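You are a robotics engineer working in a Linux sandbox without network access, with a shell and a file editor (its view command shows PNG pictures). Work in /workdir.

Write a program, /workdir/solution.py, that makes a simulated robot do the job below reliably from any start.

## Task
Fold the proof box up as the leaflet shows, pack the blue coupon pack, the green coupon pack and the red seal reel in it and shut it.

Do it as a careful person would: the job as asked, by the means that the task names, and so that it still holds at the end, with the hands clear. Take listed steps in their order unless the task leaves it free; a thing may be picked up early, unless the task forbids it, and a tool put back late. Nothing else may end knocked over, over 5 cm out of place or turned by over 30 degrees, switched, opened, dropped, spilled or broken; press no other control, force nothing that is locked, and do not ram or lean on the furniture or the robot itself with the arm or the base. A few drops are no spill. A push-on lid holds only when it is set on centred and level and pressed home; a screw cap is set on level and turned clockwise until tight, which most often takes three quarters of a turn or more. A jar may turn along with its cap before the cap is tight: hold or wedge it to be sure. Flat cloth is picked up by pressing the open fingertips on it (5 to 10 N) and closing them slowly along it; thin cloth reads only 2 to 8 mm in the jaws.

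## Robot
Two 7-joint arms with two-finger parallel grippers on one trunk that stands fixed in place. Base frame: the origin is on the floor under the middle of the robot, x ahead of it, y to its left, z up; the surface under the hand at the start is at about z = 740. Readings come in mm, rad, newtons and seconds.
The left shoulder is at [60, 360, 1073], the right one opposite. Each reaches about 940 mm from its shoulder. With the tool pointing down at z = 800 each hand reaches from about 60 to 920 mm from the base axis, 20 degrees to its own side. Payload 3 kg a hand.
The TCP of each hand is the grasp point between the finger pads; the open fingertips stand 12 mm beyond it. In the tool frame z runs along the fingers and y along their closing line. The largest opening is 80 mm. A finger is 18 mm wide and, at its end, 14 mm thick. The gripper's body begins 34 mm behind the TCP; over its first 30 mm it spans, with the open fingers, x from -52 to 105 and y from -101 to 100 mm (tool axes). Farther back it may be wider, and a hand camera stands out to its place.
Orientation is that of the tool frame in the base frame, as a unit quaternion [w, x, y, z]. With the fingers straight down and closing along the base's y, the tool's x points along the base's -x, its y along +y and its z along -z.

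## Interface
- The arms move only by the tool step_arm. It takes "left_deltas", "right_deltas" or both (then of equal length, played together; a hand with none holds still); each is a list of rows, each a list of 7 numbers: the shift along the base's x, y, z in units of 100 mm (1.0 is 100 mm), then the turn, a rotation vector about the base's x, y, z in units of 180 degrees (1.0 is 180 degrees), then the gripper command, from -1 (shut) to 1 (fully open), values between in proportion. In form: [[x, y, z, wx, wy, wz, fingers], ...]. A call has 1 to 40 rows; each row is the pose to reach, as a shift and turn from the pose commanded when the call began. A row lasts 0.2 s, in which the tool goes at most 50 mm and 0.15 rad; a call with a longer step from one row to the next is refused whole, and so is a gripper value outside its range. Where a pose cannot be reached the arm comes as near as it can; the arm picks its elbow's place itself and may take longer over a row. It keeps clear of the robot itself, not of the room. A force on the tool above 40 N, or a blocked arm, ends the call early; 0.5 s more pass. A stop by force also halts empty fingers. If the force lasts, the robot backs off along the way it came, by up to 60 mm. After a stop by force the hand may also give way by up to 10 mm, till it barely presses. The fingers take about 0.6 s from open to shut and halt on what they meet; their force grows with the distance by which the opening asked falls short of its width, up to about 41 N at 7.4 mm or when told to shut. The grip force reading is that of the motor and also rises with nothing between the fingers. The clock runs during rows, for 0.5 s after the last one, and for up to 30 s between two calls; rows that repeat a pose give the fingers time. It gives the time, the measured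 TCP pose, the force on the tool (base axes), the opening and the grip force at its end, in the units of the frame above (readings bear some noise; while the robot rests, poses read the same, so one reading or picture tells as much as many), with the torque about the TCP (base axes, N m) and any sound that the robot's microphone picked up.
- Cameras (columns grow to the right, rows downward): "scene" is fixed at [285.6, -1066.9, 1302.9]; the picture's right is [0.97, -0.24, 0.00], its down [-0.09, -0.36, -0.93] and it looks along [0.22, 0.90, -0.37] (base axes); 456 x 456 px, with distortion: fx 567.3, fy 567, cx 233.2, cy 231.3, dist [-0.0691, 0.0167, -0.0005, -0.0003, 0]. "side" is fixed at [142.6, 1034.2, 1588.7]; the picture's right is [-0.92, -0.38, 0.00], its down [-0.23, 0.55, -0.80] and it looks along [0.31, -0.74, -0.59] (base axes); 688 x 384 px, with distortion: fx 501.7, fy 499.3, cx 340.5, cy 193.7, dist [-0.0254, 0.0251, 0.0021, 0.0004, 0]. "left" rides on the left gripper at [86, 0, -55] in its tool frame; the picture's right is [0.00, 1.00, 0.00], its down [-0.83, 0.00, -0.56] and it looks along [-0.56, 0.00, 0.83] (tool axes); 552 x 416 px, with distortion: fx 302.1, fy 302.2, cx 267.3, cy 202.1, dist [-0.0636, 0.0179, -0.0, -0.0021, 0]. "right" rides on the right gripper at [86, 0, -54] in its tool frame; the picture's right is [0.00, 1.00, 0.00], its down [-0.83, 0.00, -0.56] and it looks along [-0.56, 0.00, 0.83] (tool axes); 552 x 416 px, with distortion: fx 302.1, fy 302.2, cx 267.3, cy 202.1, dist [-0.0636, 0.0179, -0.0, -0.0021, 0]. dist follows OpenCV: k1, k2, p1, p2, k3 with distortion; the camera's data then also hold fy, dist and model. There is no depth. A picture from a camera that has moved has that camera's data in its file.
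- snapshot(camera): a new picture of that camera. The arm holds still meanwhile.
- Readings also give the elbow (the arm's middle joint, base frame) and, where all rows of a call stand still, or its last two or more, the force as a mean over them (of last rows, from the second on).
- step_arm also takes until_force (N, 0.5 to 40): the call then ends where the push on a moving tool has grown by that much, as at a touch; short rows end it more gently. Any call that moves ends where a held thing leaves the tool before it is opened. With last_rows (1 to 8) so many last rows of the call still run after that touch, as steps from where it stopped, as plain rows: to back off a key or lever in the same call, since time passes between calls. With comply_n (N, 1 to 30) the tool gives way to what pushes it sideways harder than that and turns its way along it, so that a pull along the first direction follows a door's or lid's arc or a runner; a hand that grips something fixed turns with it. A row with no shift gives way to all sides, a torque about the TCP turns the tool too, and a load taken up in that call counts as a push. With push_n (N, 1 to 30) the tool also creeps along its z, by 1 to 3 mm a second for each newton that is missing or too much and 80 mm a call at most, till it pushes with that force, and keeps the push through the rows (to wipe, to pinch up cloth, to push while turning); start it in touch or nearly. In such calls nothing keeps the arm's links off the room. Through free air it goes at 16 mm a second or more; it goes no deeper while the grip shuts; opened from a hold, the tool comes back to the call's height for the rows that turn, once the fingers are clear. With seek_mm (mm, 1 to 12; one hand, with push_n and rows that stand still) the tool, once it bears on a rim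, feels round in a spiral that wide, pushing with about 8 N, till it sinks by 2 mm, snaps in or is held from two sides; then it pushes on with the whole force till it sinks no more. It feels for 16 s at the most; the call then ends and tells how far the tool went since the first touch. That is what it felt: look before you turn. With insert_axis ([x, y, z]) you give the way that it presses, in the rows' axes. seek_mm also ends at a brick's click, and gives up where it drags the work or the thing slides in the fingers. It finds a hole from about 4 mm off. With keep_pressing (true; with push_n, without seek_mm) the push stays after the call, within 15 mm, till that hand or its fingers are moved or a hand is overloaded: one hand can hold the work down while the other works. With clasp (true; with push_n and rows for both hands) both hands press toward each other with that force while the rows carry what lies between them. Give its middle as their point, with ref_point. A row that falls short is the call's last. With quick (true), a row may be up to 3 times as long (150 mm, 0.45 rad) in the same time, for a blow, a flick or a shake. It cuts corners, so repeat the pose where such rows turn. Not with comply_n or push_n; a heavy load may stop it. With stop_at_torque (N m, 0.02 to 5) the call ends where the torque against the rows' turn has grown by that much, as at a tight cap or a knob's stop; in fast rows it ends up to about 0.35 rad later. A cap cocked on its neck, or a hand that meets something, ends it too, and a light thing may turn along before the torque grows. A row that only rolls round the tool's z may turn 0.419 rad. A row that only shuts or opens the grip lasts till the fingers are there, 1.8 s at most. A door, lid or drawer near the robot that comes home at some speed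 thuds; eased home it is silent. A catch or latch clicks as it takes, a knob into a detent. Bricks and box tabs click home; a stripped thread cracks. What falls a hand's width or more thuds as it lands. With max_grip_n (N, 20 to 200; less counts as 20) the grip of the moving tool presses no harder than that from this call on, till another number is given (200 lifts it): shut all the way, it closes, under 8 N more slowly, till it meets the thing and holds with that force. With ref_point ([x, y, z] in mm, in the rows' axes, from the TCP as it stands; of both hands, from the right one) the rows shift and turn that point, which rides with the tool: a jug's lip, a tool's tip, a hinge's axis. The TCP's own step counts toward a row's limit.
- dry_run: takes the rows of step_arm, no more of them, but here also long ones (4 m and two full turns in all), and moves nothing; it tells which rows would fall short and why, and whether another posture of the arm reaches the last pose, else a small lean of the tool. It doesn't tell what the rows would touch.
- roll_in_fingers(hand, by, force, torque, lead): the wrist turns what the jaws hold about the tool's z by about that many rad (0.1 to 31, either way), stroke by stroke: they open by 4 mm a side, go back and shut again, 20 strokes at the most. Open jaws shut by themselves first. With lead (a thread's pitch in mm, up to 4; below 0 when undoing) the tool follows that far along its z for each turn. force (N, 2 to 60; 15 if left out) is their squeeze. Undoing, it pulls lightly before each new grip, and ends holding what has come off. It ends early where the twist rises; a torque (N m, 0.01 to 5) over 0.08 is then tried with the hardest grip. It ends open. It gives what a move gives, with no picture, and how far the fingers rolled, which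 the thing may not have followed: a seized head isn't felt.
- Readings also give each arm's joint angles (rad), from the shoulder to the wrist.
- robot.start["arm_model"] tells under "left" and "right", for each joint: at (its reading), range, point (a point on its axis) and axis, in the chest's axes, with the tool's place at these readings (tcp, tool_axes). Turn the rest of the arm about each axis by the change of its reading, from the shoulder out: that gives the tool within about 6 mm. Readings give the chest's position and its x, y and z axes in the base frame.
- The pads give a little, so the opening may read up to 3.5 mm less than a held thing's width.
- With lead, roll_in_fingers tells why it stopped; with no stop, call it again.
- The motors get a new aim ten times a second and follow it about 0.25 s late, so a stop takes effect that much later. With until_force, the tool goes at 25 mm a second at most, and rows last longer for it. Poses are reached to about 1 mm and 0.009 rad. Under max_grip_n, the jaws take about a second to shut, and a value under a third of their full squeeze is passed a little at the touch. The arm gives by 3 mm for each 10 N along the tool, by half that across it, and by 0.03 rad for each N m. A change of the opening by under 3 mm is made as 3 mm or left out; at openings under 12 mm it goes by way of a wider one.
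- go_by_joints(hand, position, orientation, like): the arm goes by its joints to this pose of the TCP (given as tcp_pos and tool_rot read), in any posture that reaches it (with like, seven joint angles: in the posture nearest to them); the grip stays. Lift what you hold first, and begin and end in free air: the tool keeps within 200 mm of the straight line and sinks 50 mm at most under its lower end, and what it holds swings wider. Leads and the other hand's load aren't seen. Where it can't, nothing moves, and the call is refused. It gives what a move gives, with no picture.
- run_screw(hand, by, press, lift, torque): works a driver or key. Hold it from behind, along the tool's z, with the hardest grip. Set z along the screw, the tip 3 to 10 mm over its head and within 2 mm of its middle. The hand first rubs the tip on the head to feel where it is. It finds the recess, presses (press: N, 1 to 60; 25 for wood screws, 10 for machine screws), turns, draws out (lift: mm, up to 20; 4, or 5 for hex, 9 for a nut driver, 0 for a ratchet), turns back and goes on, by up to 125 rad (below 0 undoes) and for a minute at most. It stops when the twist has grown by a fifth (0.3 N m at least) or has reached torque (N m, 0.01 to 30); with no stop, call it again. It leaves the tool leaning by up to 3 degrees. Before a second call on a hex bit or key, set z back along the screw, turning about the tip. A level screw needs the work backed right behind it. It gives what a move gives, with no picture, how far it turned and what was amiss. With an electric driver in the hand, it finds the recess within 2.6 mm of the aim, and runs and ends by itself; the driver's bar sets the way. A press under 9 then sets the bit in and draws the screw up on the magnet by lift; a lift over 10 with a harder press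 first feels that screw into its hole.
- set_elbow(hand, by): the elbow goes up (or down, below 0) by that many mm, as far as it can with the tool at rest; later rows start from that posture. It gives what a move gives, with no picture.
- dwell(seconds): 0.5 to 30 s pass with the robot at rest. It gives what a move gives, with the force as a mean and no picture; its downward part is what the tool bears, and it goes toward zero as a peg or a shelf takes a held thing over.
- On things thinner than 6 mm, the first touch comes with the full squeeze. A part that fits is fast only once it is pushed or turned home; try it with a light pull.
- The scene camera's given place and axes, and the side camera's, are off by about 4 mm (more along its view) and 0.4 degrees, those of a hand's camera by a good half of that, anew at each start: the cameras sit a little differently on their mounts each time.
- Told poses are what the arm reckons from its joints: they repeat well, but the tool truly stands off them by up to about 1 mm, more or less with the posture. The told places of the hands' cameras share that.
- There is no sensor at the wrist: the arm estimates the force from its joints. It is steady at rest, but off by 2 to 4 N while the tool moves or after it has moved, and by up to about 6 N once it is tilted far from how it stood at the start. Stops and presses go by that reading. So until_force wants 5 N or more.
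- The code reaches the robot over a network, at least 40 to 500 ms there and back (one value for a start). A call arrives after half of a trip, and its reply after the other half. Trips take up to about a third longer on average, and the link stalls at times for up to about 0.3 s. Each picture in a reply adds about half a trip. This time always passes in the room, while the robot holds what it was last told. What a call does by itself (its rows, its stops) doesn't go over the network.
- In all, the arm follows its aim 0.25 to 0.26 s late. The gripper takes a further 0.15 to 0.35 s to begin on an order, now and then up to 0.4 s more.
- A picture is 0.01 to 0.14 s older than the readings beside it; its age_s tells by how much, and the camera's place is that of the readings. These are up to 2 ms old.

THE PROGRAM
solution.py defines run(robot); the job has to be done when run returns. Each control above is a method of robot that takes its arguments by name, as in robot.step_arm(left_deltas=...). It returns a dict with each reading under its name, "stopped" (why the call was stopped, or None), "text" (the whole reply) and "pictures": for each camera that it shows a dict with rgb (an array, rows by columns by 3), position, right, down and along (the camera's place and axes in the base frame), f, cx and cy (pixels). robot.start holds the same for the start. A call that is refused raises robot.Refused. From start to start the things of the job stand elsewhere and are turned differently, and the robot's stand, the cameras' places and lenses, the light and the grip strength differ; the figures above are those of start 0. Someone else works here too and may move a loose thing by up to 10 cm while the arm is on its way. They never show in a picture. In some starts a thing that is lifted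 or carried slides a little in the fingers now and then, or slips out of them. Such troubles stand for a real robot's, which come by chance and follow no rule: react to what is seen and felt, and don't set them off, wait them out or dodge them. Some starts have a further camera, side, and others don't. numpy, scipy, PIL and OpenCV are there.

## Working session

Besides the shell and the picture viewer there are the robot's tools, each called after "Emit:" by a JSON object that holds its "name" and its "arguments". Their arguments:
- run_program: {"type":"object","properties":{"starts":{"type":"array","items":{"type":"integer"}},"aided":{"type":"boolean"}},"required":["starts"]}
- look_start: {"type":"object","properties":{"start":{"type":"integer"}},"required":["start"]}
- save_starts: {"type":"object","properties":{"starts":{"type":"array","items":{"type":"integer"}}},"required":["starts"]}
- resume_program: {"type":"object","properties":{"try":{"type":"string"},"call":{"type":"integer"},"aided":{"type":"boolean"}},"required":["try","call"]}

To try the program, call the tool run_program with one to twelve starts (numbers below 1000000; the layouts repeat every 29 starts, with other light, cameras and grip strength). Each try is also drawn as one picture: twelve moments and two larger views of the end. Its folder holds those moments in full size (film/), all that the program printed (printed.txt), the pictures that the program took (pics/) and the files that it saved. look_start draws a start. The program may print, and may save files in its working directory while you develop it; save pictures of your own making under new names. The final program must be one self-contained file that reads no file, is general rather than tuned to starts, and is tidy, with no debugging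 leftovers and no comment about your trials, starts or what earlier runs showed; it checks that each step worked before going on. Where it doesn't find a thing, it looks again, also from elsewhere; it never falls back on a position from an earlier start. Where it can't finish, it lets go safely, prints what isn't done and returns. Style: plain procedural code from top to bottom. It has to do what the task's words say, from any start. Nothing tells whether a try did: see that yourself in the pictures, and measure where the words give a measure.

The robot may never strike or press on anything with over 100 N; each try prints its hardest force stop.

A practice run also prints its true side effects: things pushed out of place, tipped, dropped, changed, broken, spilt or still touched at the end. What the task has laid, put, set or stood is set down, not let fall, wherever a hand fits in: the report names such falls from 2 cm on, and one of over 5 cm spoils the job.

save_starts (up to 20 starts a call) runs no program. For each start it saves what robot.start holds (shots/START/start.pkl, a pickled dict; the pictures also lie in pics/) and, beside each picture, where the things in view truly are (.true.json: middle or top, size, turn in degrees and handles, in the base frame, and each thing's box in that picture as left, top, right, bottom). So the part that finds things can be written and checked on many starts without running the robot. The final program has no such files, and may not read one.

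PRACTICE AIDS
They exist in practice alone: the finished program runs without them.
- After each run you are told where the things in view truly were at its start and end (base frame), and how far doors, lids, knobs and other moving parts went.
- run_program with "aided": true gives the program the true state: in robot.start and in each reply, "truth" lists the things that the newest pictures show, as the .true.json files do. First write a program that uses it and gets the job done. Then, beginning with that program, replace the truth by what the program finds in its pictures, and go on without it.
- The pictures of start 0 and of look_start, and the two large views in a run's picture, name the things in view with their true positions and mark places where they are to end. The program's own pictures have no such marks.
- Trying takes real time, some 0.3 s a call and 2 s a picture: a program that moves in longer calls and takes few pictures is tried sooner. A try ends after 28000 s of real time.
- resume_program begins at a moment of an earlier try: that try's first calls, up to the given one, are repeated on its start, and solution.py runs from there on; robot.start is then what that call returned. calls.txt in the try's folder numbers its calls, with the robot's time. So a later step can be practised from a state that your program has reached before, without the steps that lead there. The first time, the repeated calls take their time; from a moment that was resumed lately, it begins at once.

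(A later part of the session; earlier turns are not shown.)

View /workdir/dev/m1.png

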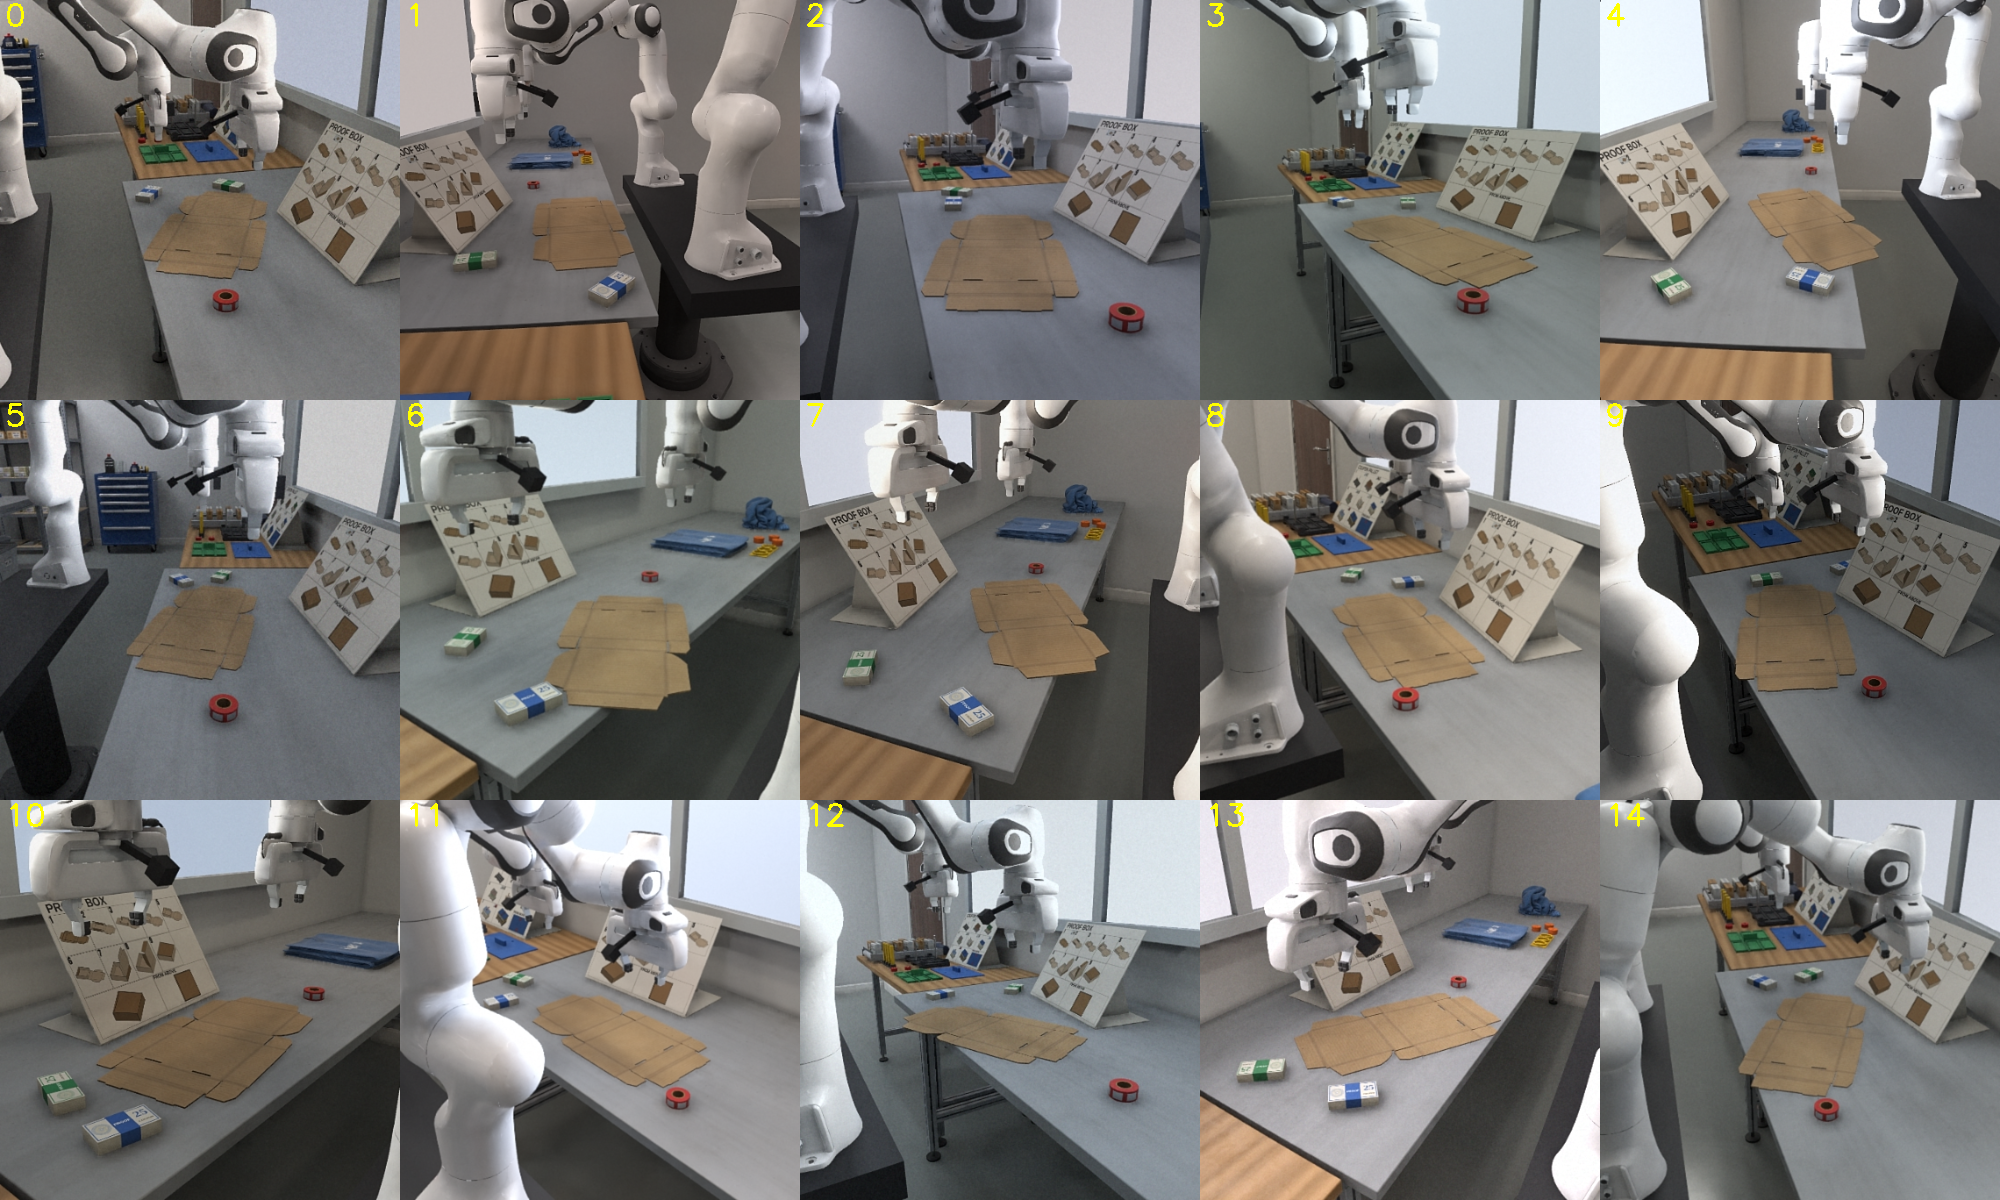

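View /workdir/dev/m2.png

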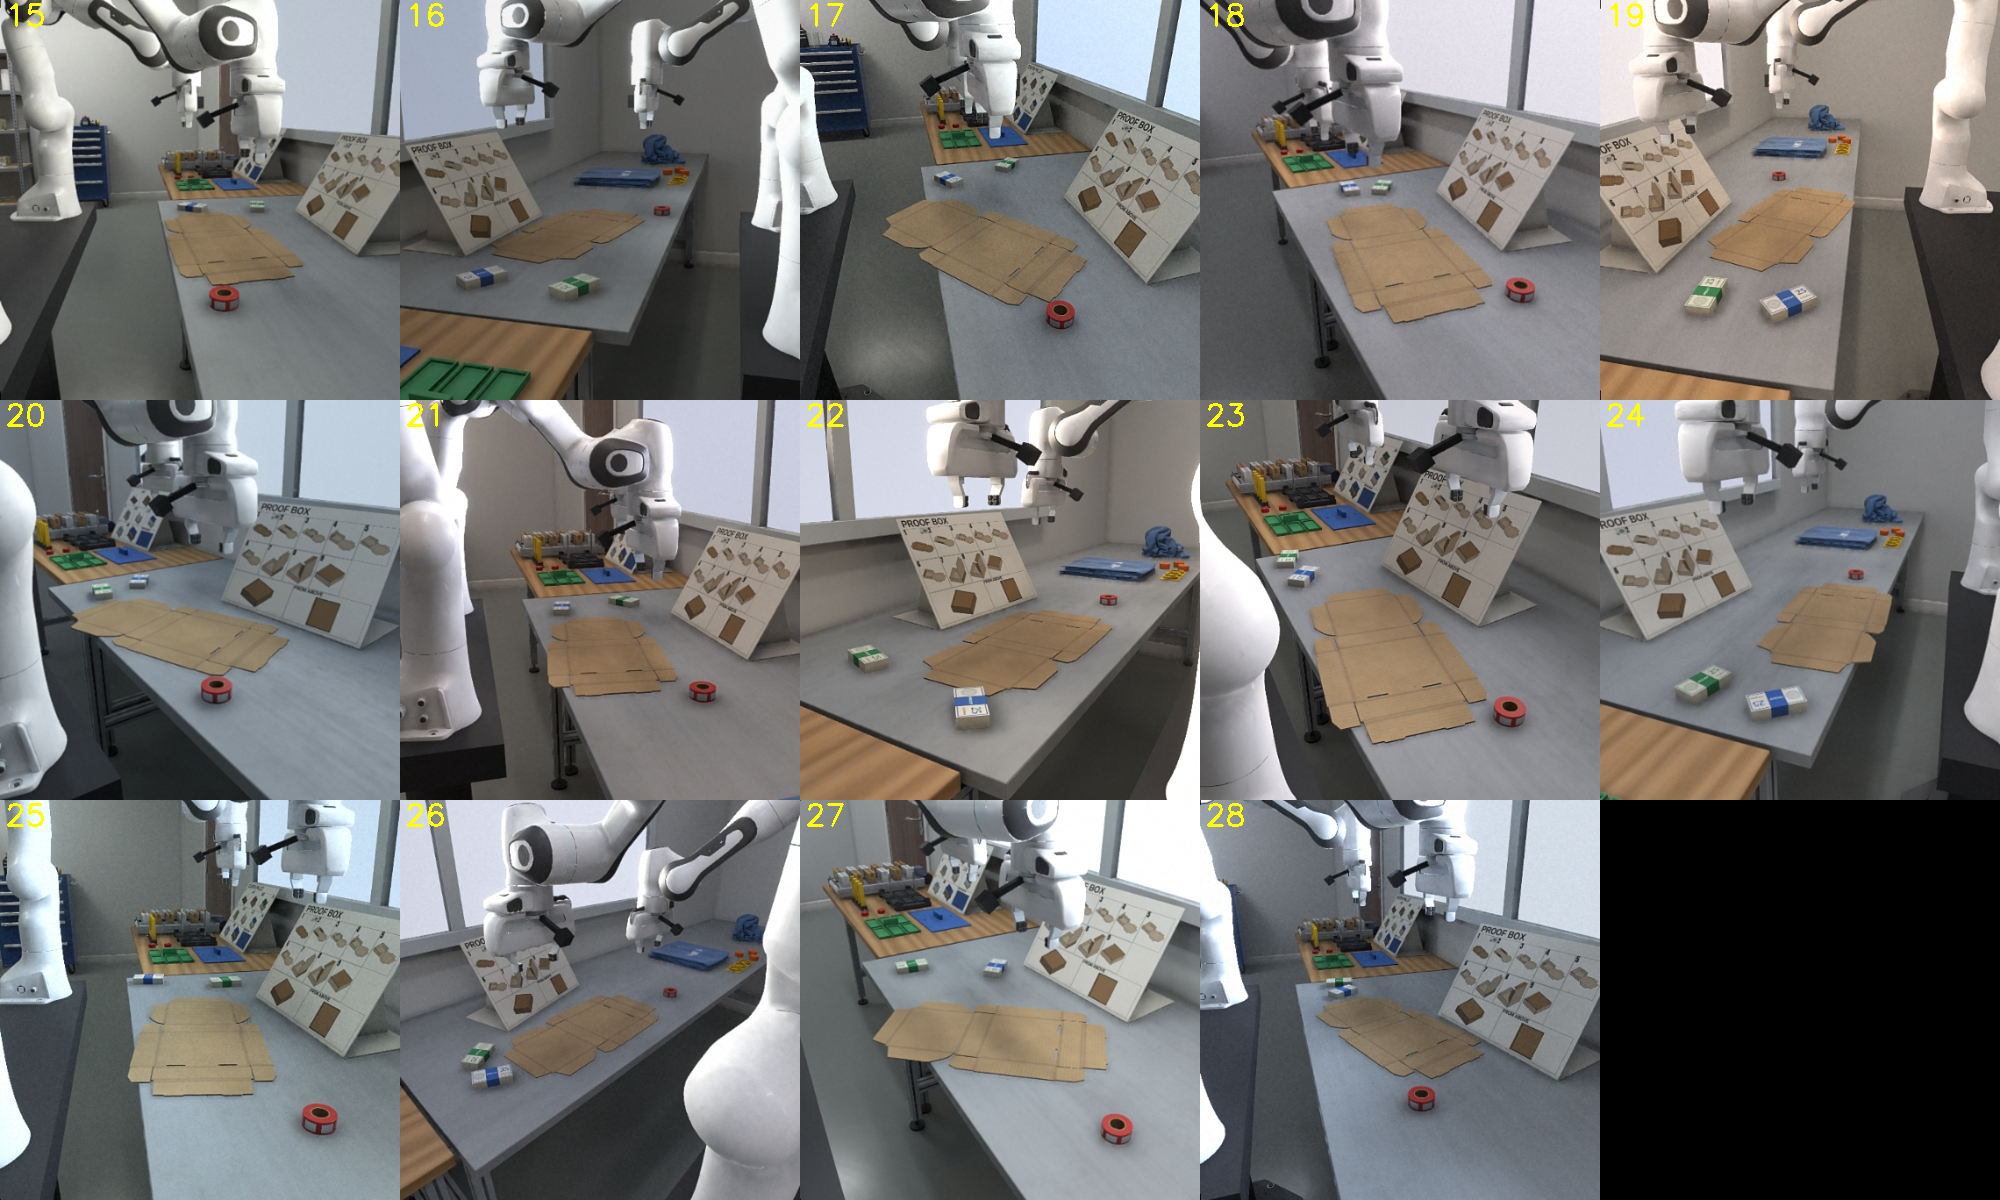

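```bash
cd /workdir; cat > dev/lib0.py <<'EOF'
import numpy as np, cv2, json, pickle
from scipy.spatial.transform import Rotation as Rot, Slerp
S = {}
def quat2R(q): return Rot.from_quat([q[1],q[2],q[3],q[0]]).as_matrix()
def init(robot):
    S['robot']=robot; S['r']=robot.start
    S['cmd']={h:(np.array(robot.start[h+'_tcp_pos'],float),quat2R(robot.start[h+'_tool_rot']),robot.start[h+'_width']) for h in ('left','right')}
def tool(z,x):
    z=np.array(z,float); z/=np.linalg.norm(z); x=np.array(x,float); x=x-z*(x@z); x/=np.linalg.norm(x)
    return np.column_stack([x,np.cross(z,x),z])
def move(h,p,R=None,w=None,step=40,**kw):
    p0,R0,w0=S['cmd'][h]
    p=np.array(p,float); R=R0 if R is None else R; w=w0 if w is None else w
    rv=Rot.from_matrix(R@R0.T).as_rotvec()
    n=int(max(1,np.ceil(np.linalg.norm(p-p0)/step),np.ceil(np.linalg.norm(rv)/0.14)))
    rows=[list((p-p0)*(i+1)/n/100)+list(rv*(i+1)/n/np.pi)+[min(1,w/40-1)] for i in range(n)]
    r=S['robot'].step_arm(**{h+'_deltas':[[float(v) for v in x] for x in rows]},**kw)
    S['r']=r; S['cmd'][h]=(p,R,w)
    print(h,np.round(p),'->',r[h+'_tcp_pos'],r['stopped'],list(r['pictures']), r['time'])
    return r
EOF
cat dev/lib0.py > solution.py; cat >> solution.py <<'EOF'
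def run(robot):
    init(robot)
    print([m for m in dir(robot) if not m.startswith('_')])
    print(robot.start.get('truth'))
    # leaflet of start 22: centre 796,-174,873 yaw -97
    c=np.array([796,-174,873.]); a=np.radians(-7); f=np.array([np.cos(a),np.sin(a),0]); l=np.array([-f[1],f[0],0])
    n=-f*np.cos(np.radians(28))+np.array([0,0,1])*np.sin(np.radians(28))
    up=np.cross(l,n)*-1
    if up[2]<0: up=-up
    r=move('left',[450,350,1050])
    print(r['text'])
    def look(pt,d):
        along=-n; 
        # camera upside-down: its down is world up
        down=up
        # tool axes
        x=-0.56*along-0.83*down; z=0.83*along-0.56*down
        R=tool(z,x)
        p=pt+n*d-R@np.array([86,0,-54.])
        r=move('right',p,R)
        r=robot.snapshot(camera='right')
    look(c,300)
    print(S['r']['text'])
    for dy in (-120,0,120):
        look(c+l*dy+up*55,175)
    for dy in (110,0,-110):
        look(c+l*dy-up*30,175)
    move('right',[500,-170,1000],tool([0,0,-1],[-1,0,0]))
    # look straight down on the blank
    R=tool([-0.56,0,-0.83],[-0.83,0,0.56])
    for y in (-150,0,130):
        p=np.array([510,y,1020.])-R@np.array([86,0,-54.])
        move('right',p,R); robot.snapshot(camera='right')
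    robot.snapshot(camera='scene')
EOF
```

```text
(no output)
```

Emit:
{"name": "run_program", "arguments": {"starts": [22], "aided": true}}

```text
start 22: the program ran to its end; ended at 20 s after 23 calls; force stops 0; side effects: none; picture: runs/003_start22/film.png
truly, at the start (base frame, mm): proof box middle [510.0, -61.0, 741.0], turned 1.0 degrees; blue coupon pack middle [430.0, 335.0, 750.0], turned 130.0 degrees; proof box inside top [510.0, -59.0, 743.0], turned 1.0 degrees; green coupon pack middle [722.0, 280.0, 750.0], turned 160.0 degrees; red seal reel middle [462.0, -420.0, 751.0], turned 150.0 degrees; leaflet middle [796.0, -174.0, 873.0], turned -97.0 degrees; proof box right front ear middle [627.0, -172.0, 741.0], turned to -0.0 degrees (shut 90.0, open 0.0); proof box inner wall middle [512.0, -226.0, 741.0], turned to 0.0 degrees (shut 90.0, open 0.0); proof box wall top middle [512.0, -199.0, 741.0], turned to -0.0 degrees (shut 90.0, open 0.0); proof box front wall middle [511.0, -172.0, 741.0], turned to -0.0 degrees (shut 90.0, open 0.0); proof box lid flap middle [506.0, 256.0, 741.0], turned to 0.0 degrees (shut 90.0, open 0.0); proof box lid middle [507.0, 155.0, 741.0], turned to 0.0 degrees (shut 90.0, open 0.0); proof box right side middle [626.0, -60.0, 741.0], turned to 0.0 degrees (shut 90.0, open 0.0); proof box left lid wing middle [402.0, 157.0, 741.0], turned to 0.0 degrees (shut 90.0, open 0.0); proof box left front ear middle [396.0, -175.0, 741.0], turned to -0.0 degrees (shut 90.0, open 0.0); proof box right lid wing middle [613.0, 160.0, 741.0], turned to 0.0 degrees (shut 90.0, open 0.0)
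truly, at the end (base frame, mm): proof box middle [510.0, -61.0, 741.0], turned 1.0 degrees; blue coupon pack middle [430.0, 335.0, 750.0], turned 130.0 degrees; proof box inside top [510.0, -59.0, 743.0], turned 1.0 degrees; green coupon pack middle [722.0, 280.0, 750.0], turned 160.0 degrees; red seal reel middle [462.0, -420.0, 751.0], turned 150.0 degrees; proof box lid middle [507.0, 155.0, 741.0], turned to 0.0 degrees (shut 90.0, open 0.0); proof box right lid wing middle [613.0, 160.0, 741.0], turned to 0.0 degrees (shut 90.0, open 0.0); proof box back wall middle [509.0, 50.0, 741.0], turned to -0.0 degrees (shut 90.0, open 0.0); proof box right back ear middle [624.0, 51.0, 741.0], turned to 0.0 degrees (shut 90.0, open 0.0); proof box lid flap middle [506.0, 256.0, 741.0], turned to 0.0 degrees (shut 90.0, open 0.0); proof box left lid wing middle [402.0, 157.0, 741.0], turned to 0.0 degrees (shut 90.0, open 0.0); proof box left back ear middle [393.0, 48.0, 741.0], turned to 0.0 degrees (shut 90.0, open 0.0); proof box right side middle [626.0, -60.0, 741.0], turned to 0.0 degrees (shut 90.0, open 0.0); proof box left side middle [394.0, -62.0, 741.0], turned to 0.0 degrees (shut 90.0, open 0.0); proof box front wall middle [511.0, -172.0, 741.0], turned to -0.0 degrees (shut 90.0, open 0.0); proof box right front ear middle [627.0, -172.0, 741.0], turned to -0.0 degrees (shut 90.0, open 0.0)
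truly, parts that move: proof box right front ear turns from 90 (shut) to 0 (open) degrees: -0 at the start, -0 to -0 on the way, -0 at the end; proof box inner wall turns from 90 (shut) to 0 (open) degrees: 0 at the start, 0 to 0 on the way, 0 at the end; proof box wall top turns from 90 (shut) to 0 (open) degrees: -0 at the start, -0 to -0 on the way, -0 at the end; proof box front wall turns from 90 (shut) to 0 (open) degrees: -0 at the start, -0 to -0 on the way, -0 at the end; proof box lid flap turns from 90 (shut) to 0 (open) degrees: 0 at the start, 0 to 0 on the way, 0 at the end; proof box lid turns from 90 (shut) to 0 (open) degrees: 0 at the start, 0 to 0 on the way, 0 at the end; proof box right side turns from 90 (shut) to 0 (open) degrees: 0 at the start, 0 to 0 on the way, 0 at the end; proof box left lid wing turns from 90 (shut) to 0 (open) degrees: 0 at the start, 0 to 0 on the way, 0 at the end
 right lid wing', 'centre': [613.0, 160.0, 741.0], 'handles': [[626.0, 171.0, 741.0]], 'moves': 'turns', 'axis': [0.01, -1.0, 0.0], 'pivot': [594.0, 156.0, 741.0], 'now': 0.0, 'shut_open': [90.0, 0.0]}]
left [ 450.  350. 1050.] -> [449.7, 349.4, 1049.7] None [] 1.4
time: 1.4
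left_tcp_pos: [449.7, 349.4, 1049.7]
left_tool_rot: [0.0, 0.0, 1.0, -0.002]
left_force: [1.3, -2.6, 0.2]
left_ft_torque: [0.23, 0.01, 0.18]
left_width: 80.0
left_grip_force: 0.1
left_joint angles: [0.065, -0.461, -0.038, 2.597, -0.016, 1.005, 0.038]
left_elbow: [-5.9, 367.0, 1392.9]
right_tcp_pos: [607.7, -268.1, 995.9]
right_tool_rot: [0.0, 0.0, 1.0, 0.0]
right_force: [0.0, 0.5, -1.8]
right_ft_torque: [-0.12, 0.05, 0.17]
right_width: 80.0
right_grip_force: 0.1
right_joint angles: [0.091, 0.108, 0.077, 2.138, -0.01, 0.897, 0.175]
right_elbow: [175.1, -342.9, 1378.2]
left joints allow a turn about the tool's z of: [4.538, -2.967]
chest position: [0.2, -0.1, 1072.9]
chest axes: [[1.0, 0.0001, -0.0001], [-0.0001, 1.0, 0.0002], [0.0001, -0.0002, 1.0]]
right [ 634. -154. 1007.] -> [633.7, -154.0, 1006.0] None [] 2.8
time: 2.8
left_tcp_pos: [449.5, 349.5, 1049.7]
left_tool_rot: [0.0, 0.0, 1.0, 0.0]
left_force: [3.5, -0.4, -0.3]
left_ft_torque: [0.01, 0.26, 0.21]
left_width: 80.0
left_grip_force: 0.1
left_joint angles: [0.065, -0.461, -0.037, 2.597, -0.019, 1.007, 0.042]
left_elbow: [-5.9, 367.0, 1392.9]
right_tcp_pos: [633.7, -154.0, 1006.0]
right_tool_rot: [0.241, 0.062, 0.968, -0.016]
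right_force: [-2.1, 0.8, -1.7]
right_ft_torque: [-0.03, -0.24, 0.09]
right_width: 80.0
right_grip_force: 0.0
right_joint angles: [0.271, 0.12, 0.077, 2.229, -0.588, 0.414, 0.969]
right_elbow: [173.9, -322.1, 1377.1]
right joints allow a turn about the tool's z of: [1.047, -4.712]
chest position: [0.2, -0.0, 1072.9]
chest axes: [[1.0, 0.0, -0.0001], [0.0, 1.0, 0.0001], [0.0001, -0.0001, 1.0]]
right [ 754. -290.  996.] -> [754.1, -290.0, 996.8] None [] 4.5
right [ 769. -171.  996.] -> [769.2, -171.1, 996.3] None [] 5.9
right [783. -52. 996.] -> [783.3, -51.6, 996.6] None [] 7.2
right [743. -57. 921.] -> [742.4, -56.9, 921.7] None [] 8.7
right [ 729. -166.  921.] -> [728.6, -165.9, 921.4] None [] 10.0
right [ 716. -275.  921.] -> [715.3, -274.3, 920.9] None [] 11.5
right [ 500. -170. 1000.] -> [499.2, -170.6, 999.6] None [] 13.6
right [ 551. -150.  927.] -> [550.8, -150.3, 927.8] None [] 15.2
right [551.   0. 927.] -> [551.0, -0.3, 926.9] None [] 16.7
right [551. 130. 927.] -> [551.0, 128.6, 927.5] None [] 19.2
```

```bash
cd /workdir; ls -R runs/003_start22; cat runs/003_start22/calls.txt; head -c 1500 runs/003_start22/printed.txt
```

```text
runs/003_start22:
calls.txt
film
film.png
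pics
printed.txt
solution.py

runs/003_start22/film:
00_0s.png
01_0s.png
02_6s.png
03_6s.png
04_11s.png
05_11s.png
06_17s.png
07_17s.png
08_19s.png
09_19s.png
10_20s.png
11_20s.png

runs/003_start22/pics:
000_left.json
000_left.png
000_right.json
000_right.png
000_scene.json
000_scene.png
000_side.json
000_side.png
003_right.json
003_right.png
005_right.json
005_right.png
008_right.json
008_right.png
010_right.json
010_right.png
012_right.json
012_right.png
014_right.json
014_right.png
017_right.json
017_right.png
020_right.json
020_right.png
023_right.json
023_right.png
025_right.json
025_right.png
026_scene.json
026_scene.png
1 1.4 s step_arm
2 2.8 s step_arm
3 2.9 s snapshot
4 4.5 s step_arm
5 4.6 s snapshot
6 5.9 s step_arm
7 6.0 s snapshot
8 7.2 s step_arm
9 7.3 s snapshot
10 8.7 s step_arm
11 8.8 s snapshot
12 10.0 s step_arm
13 10.1 s snapshot
14 11.5 s step_arm
15 11.6 s snapshot
16 13.6 s step_arm
17 15.2 s step_arm
18 15.3 s snapshot
19 16.7 s step_arm
20 17.0 s snapshot
21 19.2 s step_arm
22 19.3 s snapshot
23 19.4 s snapshot
['Refused', 'start']
[{'name': 'proof box', 'centre': [510.0, -61.0, 741.0], 'size': [183.0, 173.0, 3.0], 'yaw': 1.0, 'tilt': 0, 'foot_top_z': [740.0, 743.0]}, {'name': 'blue coupon pack', 'centre': [430.0, 335.0, 750.0], 'size': [95.0, 48.0, 21.0], 'yaw': 130.0, 'tilt': 0, 'foot_top_z': [740.0, 761.0]}, {'name': 'proof box inside', 'top': [510.0, -59.0, 743.0], 'size': [156.0, 136.0], 'yaw': 1.0}, {'name': 'green coupon pack', 'centre': [722.0, 280.0, 750.0], 'size': [95.0, 48.0, 21.0], 'yaw': 160.0, 'tilt': 0, 'foot_top_z': [740.0, 761.0]}, {'name': 'red seal reel', 'centre': [462.0, -420.0, 751.0], 'size': [52.0, 52.0, 22.0], 'yaw': 150.0, 'tilt': 0, 'foot_top_z': [740.0, 762.0]}, {'name': 'leaflet', 'centre': [796.0, -174.0, 873.0], 'size':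 [420.0, 193.0, 265.0], 'yaw': -97.0, 'tilt': 0, 'foot_top_z': [740.0, 1005.0]}, {'name': 'proof box right front ear', 'centre': [627.0, -172.0, 741.0], 'handles': [[623.0, -195.0, 741.0]], 'moves': 'turns', 'axis': [-1.0, -0.01, 0.0], 'pivot': [627.0, -143.0, 741.0], 'now': -0.0, 'shut_open': [90.0, 0.0]}, {'name': 'proof box inner wall', 'centre': [512.0, -226.0, 741.0], 'handles': [[512.0, -242.0, 741.0]], 'moves': 'turns', 'axis': [-1.0, -0.01, 0.0], 'pivot': [512.0, -202.0, 741.0], 'now': 0.0, 'shut_open': [90.0, 0.0]}, {'name': 'proof box wall top', 'centre': [512.0, -199.0, 741.0], 'moves': 'turns', 'axis': [-1.0, -0.01, 0.0], 'pivot': [512.0, -195.0, 741.0], 'now': -0.0, 'shut_open': [90.0, 0.0]}, {'name': 'proof box front wall'
```

```bash
cd /workdir; python3 -c "
import cv2,numpy as np
d='runs/003_start22/pics/'
def L(n,s=2): return cv2.resize(cv2.imread(d+n+'_right.png')[::-1,::-1],None,fx=s,fy=s,interpolation=cv2.INTER_CUBIC)
cv2.imwrite('dev/a.png',L('003',2.5))
cv2.imwrite('dev/b.png',np.vstack([np.hstack([L('010',1.7),L('005',1.7)]),np.hstack([L('012',1.7),L('014',1.7)])]))
cv2.imwrite('dev/c.png',np.hstack([L('025',1.3),L('023',1.3),L('020',1.3)]))
"
```

```text
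(no output)
```

View /workdir/dev/a.png

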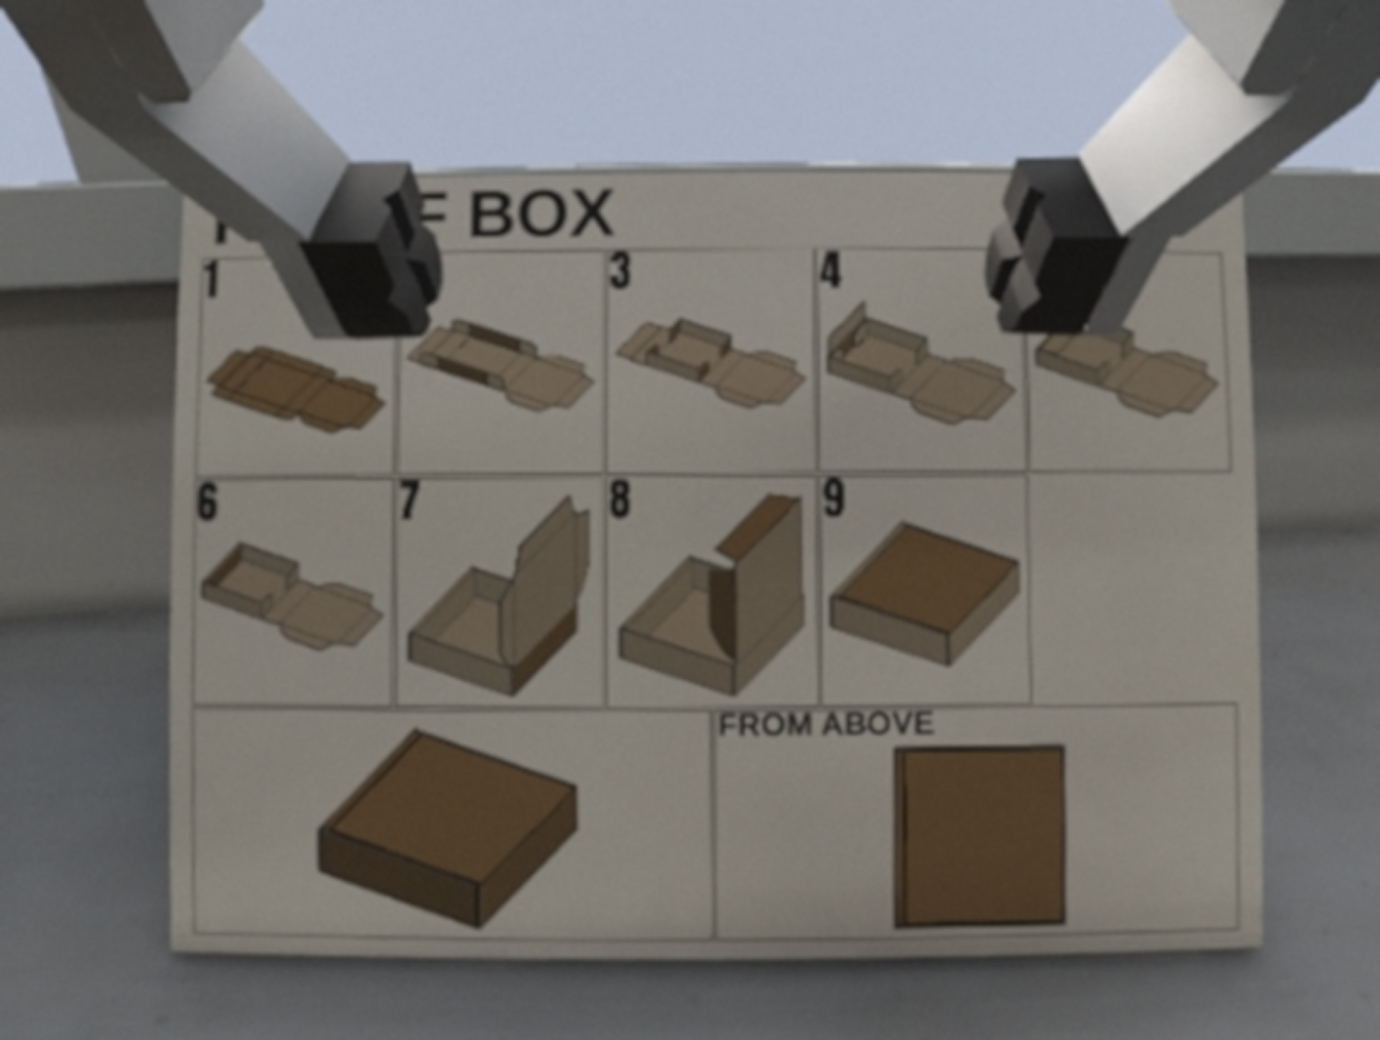

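View /workdir/dev/b.png

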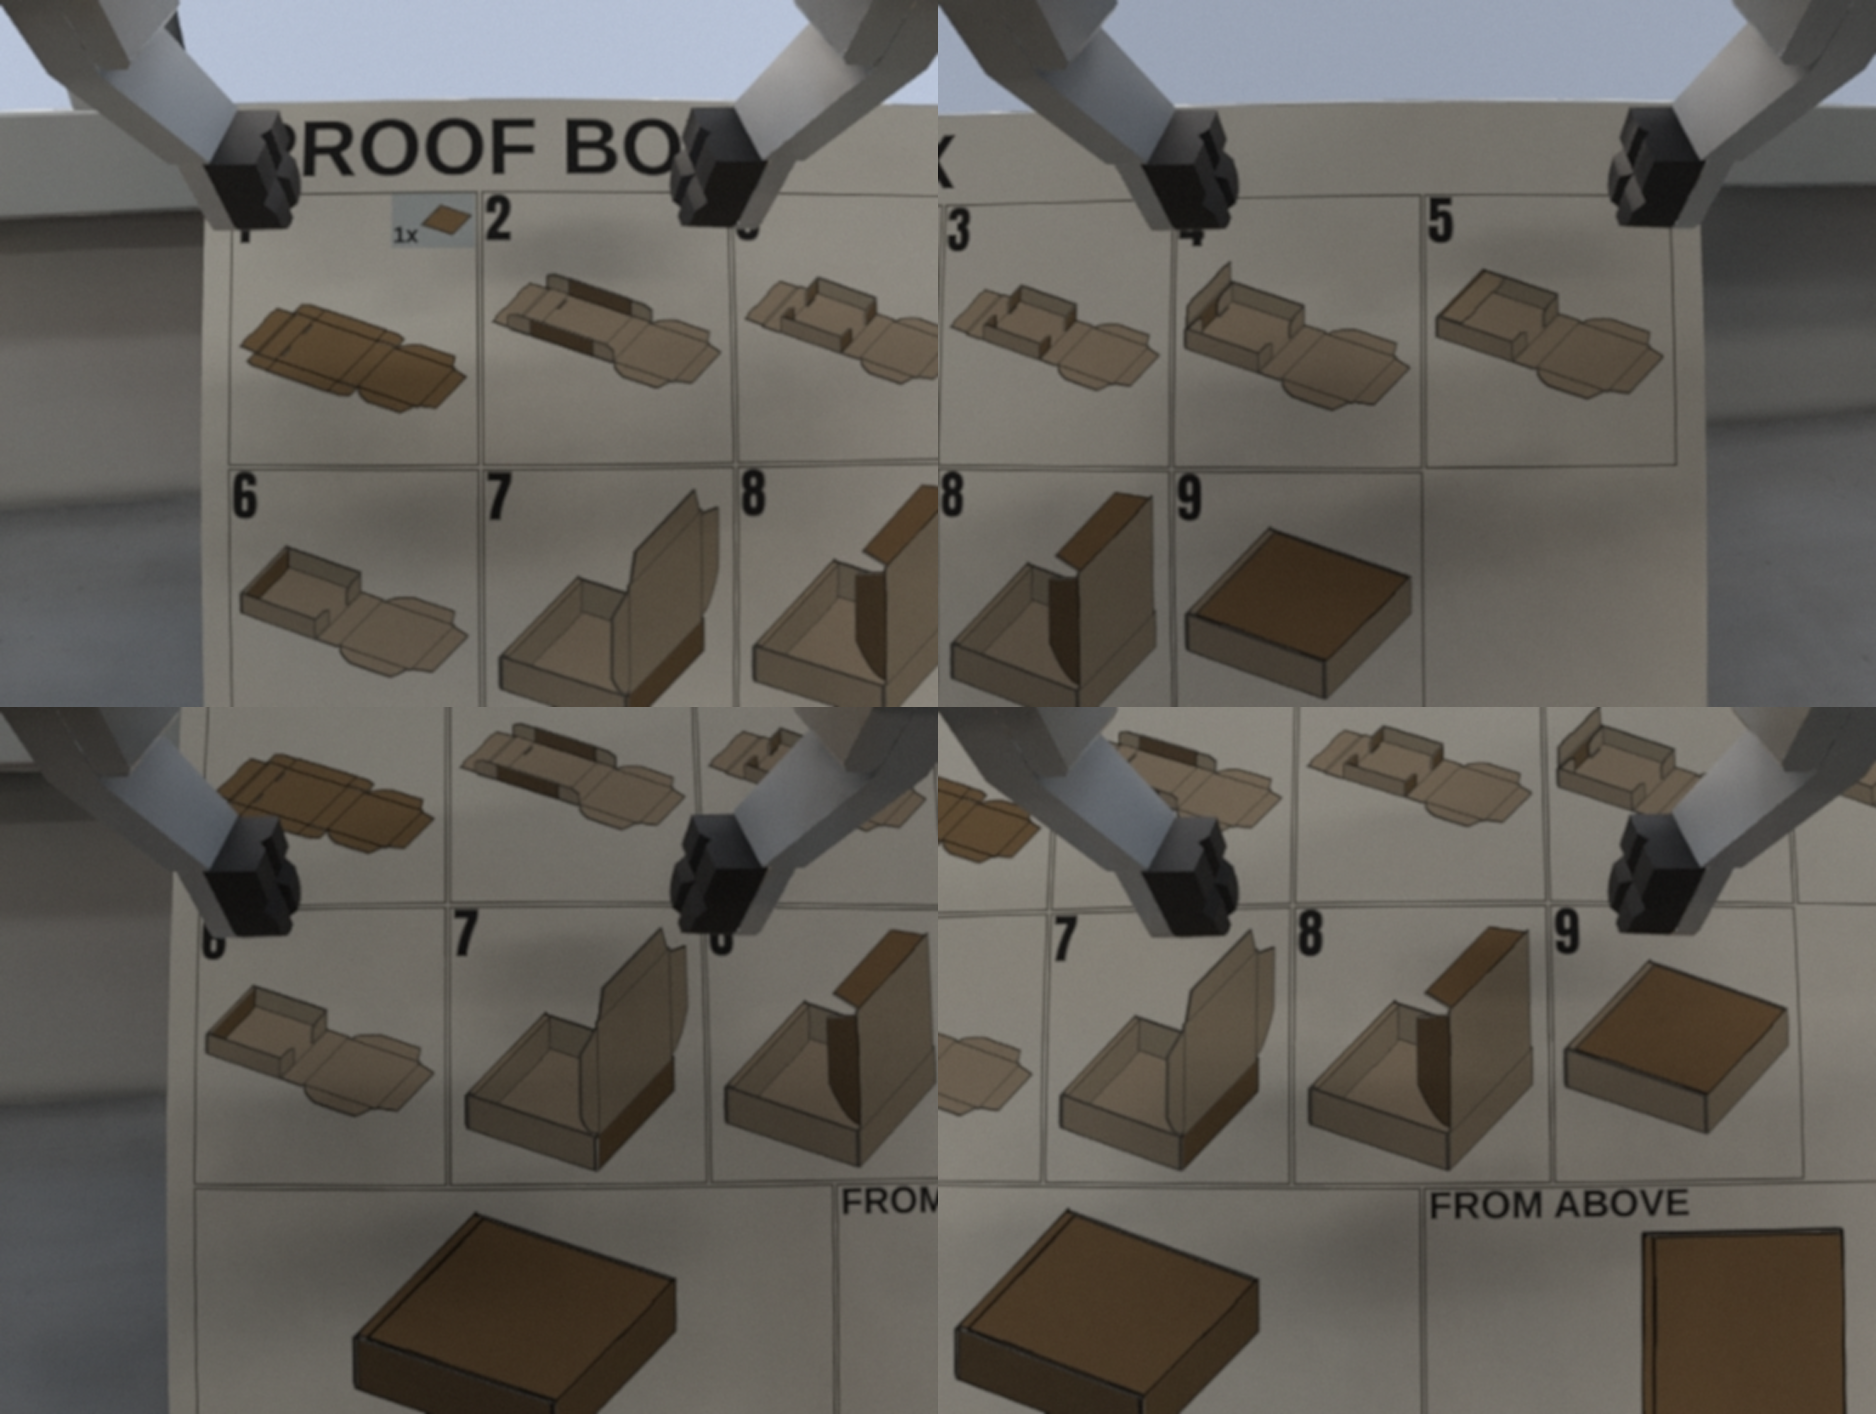

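View /workdir/dev/c.png

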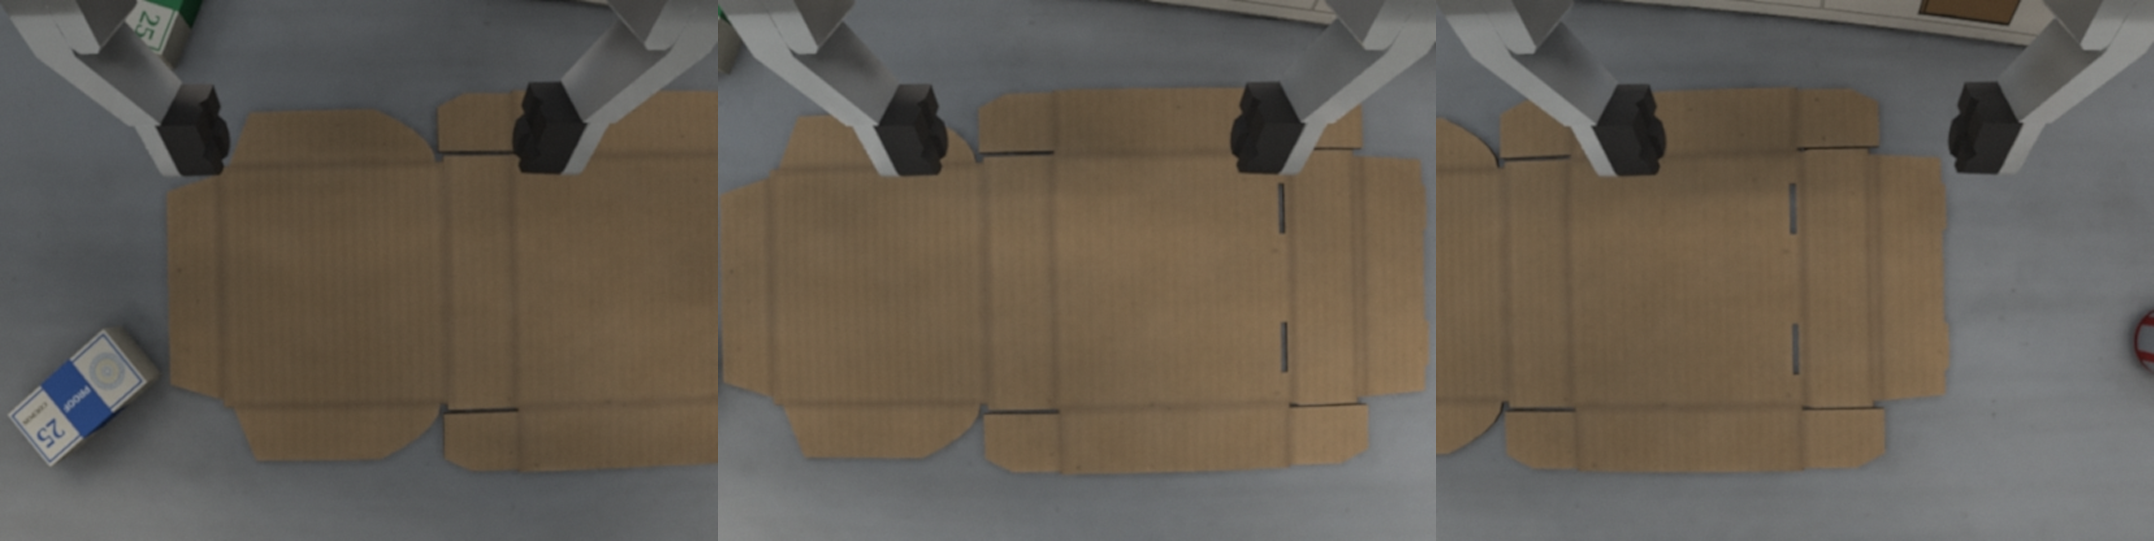

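```bash
cd /workdir; cat > dev/geo.py <<'EOF'
import json,glob,numpy as np,collections
acc=collections.defaultdict(lambda:collections.defaultdict(list))
for s in range(29):
    T={}
    for f in glob.glob(f'shots/{s}/pics/*.true.json'):
        for t in json.load(open(f))['things']: T[t['name']]=t
    b=T['proof box']; a=np.radians(b['yaw']); c=np.array(b['centre'])
    R=np.array([[np.cos(a),-np.sin(a),0],[np.sin(a),np.cos(a),0],[0,0,1]])
    for n,t in T.items():
        if 'moves' in t:
            acc[n]['centre'].append(R.T@(np.array(t['centre'])-c)); acc[n]['pivot'].append(R.T@(np.array(t['pivot'])-c)); acc[n]['axis'].append(R.T@np.array(t['axis']))
            if 'handles' in t: acc[n]['h'].append(R.T@(np.array(t['handles'][0])-c))
for n in sorted(acc):
    print(n,len(acc[n]['centre']),{k:np.round(np.mean(v,0),1).tolist() for k,v in acc[n].items()}, np.round(np.std(acc[n]['centre'],0),1))
EOF
python3 dev/geo.py
cat > dev/cam.py <<'EOF'
import numpy as np,cv2,json
def load(path):
    c=json.load(open(path+'.json'))
    c={k:(np.array(v) if isinstance(v,list) else v) for k,v in c.items()}
    c['rgb']=cv2.imread(path+'.png')[:,:,::-1].copy()
    return c
def project(c,P):
    P=np.asarray(P,float); d=P-c['position']
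    z=d@c['along']; x=d@c['right']/z; y=d@c['down']/z
    k1,k2,p1,p2,k3=c['dist']; r2=x*x+y*y; g=1+k1*r2+k2*r2*r2+k3*r2**3
    xd=x*g+2*p1*x*y+p2*(r2+2*x*x); yd=y*g+p1*(r2+2*y*y)+2*p2*x*y
    return np.stack([c['f']*xd+c['cx'],c['fy']*yd+c['cy']],-1)
def rectify(c,o,ex,ey,xr,yr,s):
    xs=np.arange(xr[0],xr[1],1/s); ys=np.arange(yr[0],yr[1],1/s)
    P=np.array(o)+xs[None,:,None]*np.array(ex)+ys[:,None,None]*np.array(ey)
    uv=project(c,P).astype(np.float32)
    return cv2.remap(c['rgb'],uv[...,0],uv[...,1],cv2.INTER_CUBIC)
EOF
python3 -c "
import sys; sys.path.insert(0,'dev')
from cam import *
a=np.radians(0.75); ex=np.array([np.cos(a),np.sin(a),0]); ey=np.array([-ex[1],ex[0],0])
c=load('runs/003_start22/pics/023_right')
s=3.5
im=rectify(c,[510,-61,743],ey,ex,(-210,350),(-160,160),s)[:,:,::-1].copy()
im=np.clip(im*1.5,0,255).astype(np.uint8)
for v in range(-200,350,20):
    cv2.line(im,(int((v+210)*s),0),(int((v+210)*s),25),(0,255,255),1); cv2.putText(im,str(v),(int((v+210)*s),40),0,0.5,(0,255,255),1)
for v in range(-160,160,20):
    cv2.line(im,(0,int((v+160)*s)),(25,int((v+160)*s)),(0,255,255),1); cv2.putText(im,str(v),(25,int((v+160)*s)),0,0.5,(0,255,255),1)
cv2.imwrite('dev/a.png',im)
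"
```

```text
proof box back wall 18 {'centre': [0.2, 110.9, 0.0], 'pivot': [0.1, 86.8, 0.0], 'axis': [1.0, -0.0, 0.0]} [0.6 0.5 0. ]
proof box front wall 29 {'centre': [-0.0, -110.7, 0.0], 'pivot': [0.0, -86.5, 0.0], 'axis': [-1.0, 0.0, 0.0]} [0.8 0.5 0. ]
proof box inner wall 28 {'centre': [-0.1, -165.1, 0.0], 'pivot': [-0.0, -141.3, 0.0], 'axis': [-1.0, 0.0, 0.0], 'h': [-0.0, -180.6, 0.0]} [1.1 0.4 0. ]
proof box left back ear 14 {'centre': [-115.3, 110.4, 0.0], 'pivot': [-116.2, 83.5, 0.0], 'axis': [1.0, -0.0, 0.0], 'h': [-105.7, 130.9, 0.0]} [0.5 0.6 0. ]
proof box left front ear 21 {'centre': [-115.5, -112.4, 0.0], 'pivot': [-116.2, -83.0, 0.0], 'axis': [-1.0, 0.0, 0.0], 'h': [-105.7, -134.9, 0.0]} [0.9 0.9 0. ]
proof box left lid wing 15 {'centre': [-105.2, 219.7, 0.0], 'pivot': [-86.6, 216.5, 0.0], 'axis': [0.0, 1.0, 0.0], 'h': [-118.6, 230.7, 0.0]} [1.  0.8 0. ]
proof box left side 20 {'centre': [-115.7, 0.0, 0.0], 'pivot': [-91.6, 0.0, 0.0], 'axis': [-0.0, 1.0, 0.0]} [0.4 0.8 0. ]
proof box lid 25 {'centre': [0.2, 216.4, 0.0], 'pivot': [0.1, 134.7, 0.0], 'axis': [1.0, -0.0, 0.0]} [1.  0.3 0. ]
proof box lid flap 26 {'centre': [0.3, 317.3, 0.0], 'pivot': [0.4, 297.7, 0.0], 'axis': [1.0, -0.0, 0.0], 'h': [0.3, 329.5, 0.0]} [1.6 0.5 0. ]
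proof box right back ear 14 {'centre': [115.5, 110.4, 0.0], 'pivot': [116.5, 83.3, 0.0], 'axis': [1.0, -0.0, 0.0], 'h': [111.5, 130.6, 0.0]} [0.7 0.7 0. ]
proof box right front ear 25 {'centre': [115.4, -112.4, 0.0], 'pivot': [116.2, -83.1, 0.0], 'axis': [-1.0, 0.0, 0.0], 'h': [111.2, -135.3, 0.0]} [0.8 0.7 0. ]
proof box right lid wing 26 {'centre': [105.9, 219.5, 0.0], 'pivot': [87.2, 216.3, 0.0], 'axis': [-0.0, -1.0, 0.0], 'h': [119.3, 230.3, 0.0]} [1.  0.8 0. ]
proof box right side 21 {'centre': [115.6, -0.1, 0.0], 'pivot': [91.6, -0.1, 0.0], 'axis': [-0.0, -1.0, 0.0]} [0.5 0.8 0. ]
proof box wall top 28 {'centre': [-0.0, -138.2, 0.0], 'pivot': [-0.0, -134.5, 0.0], 'axis': [-1.0, 0.0, 0.0]} [0.9 0.4 0. ]
```

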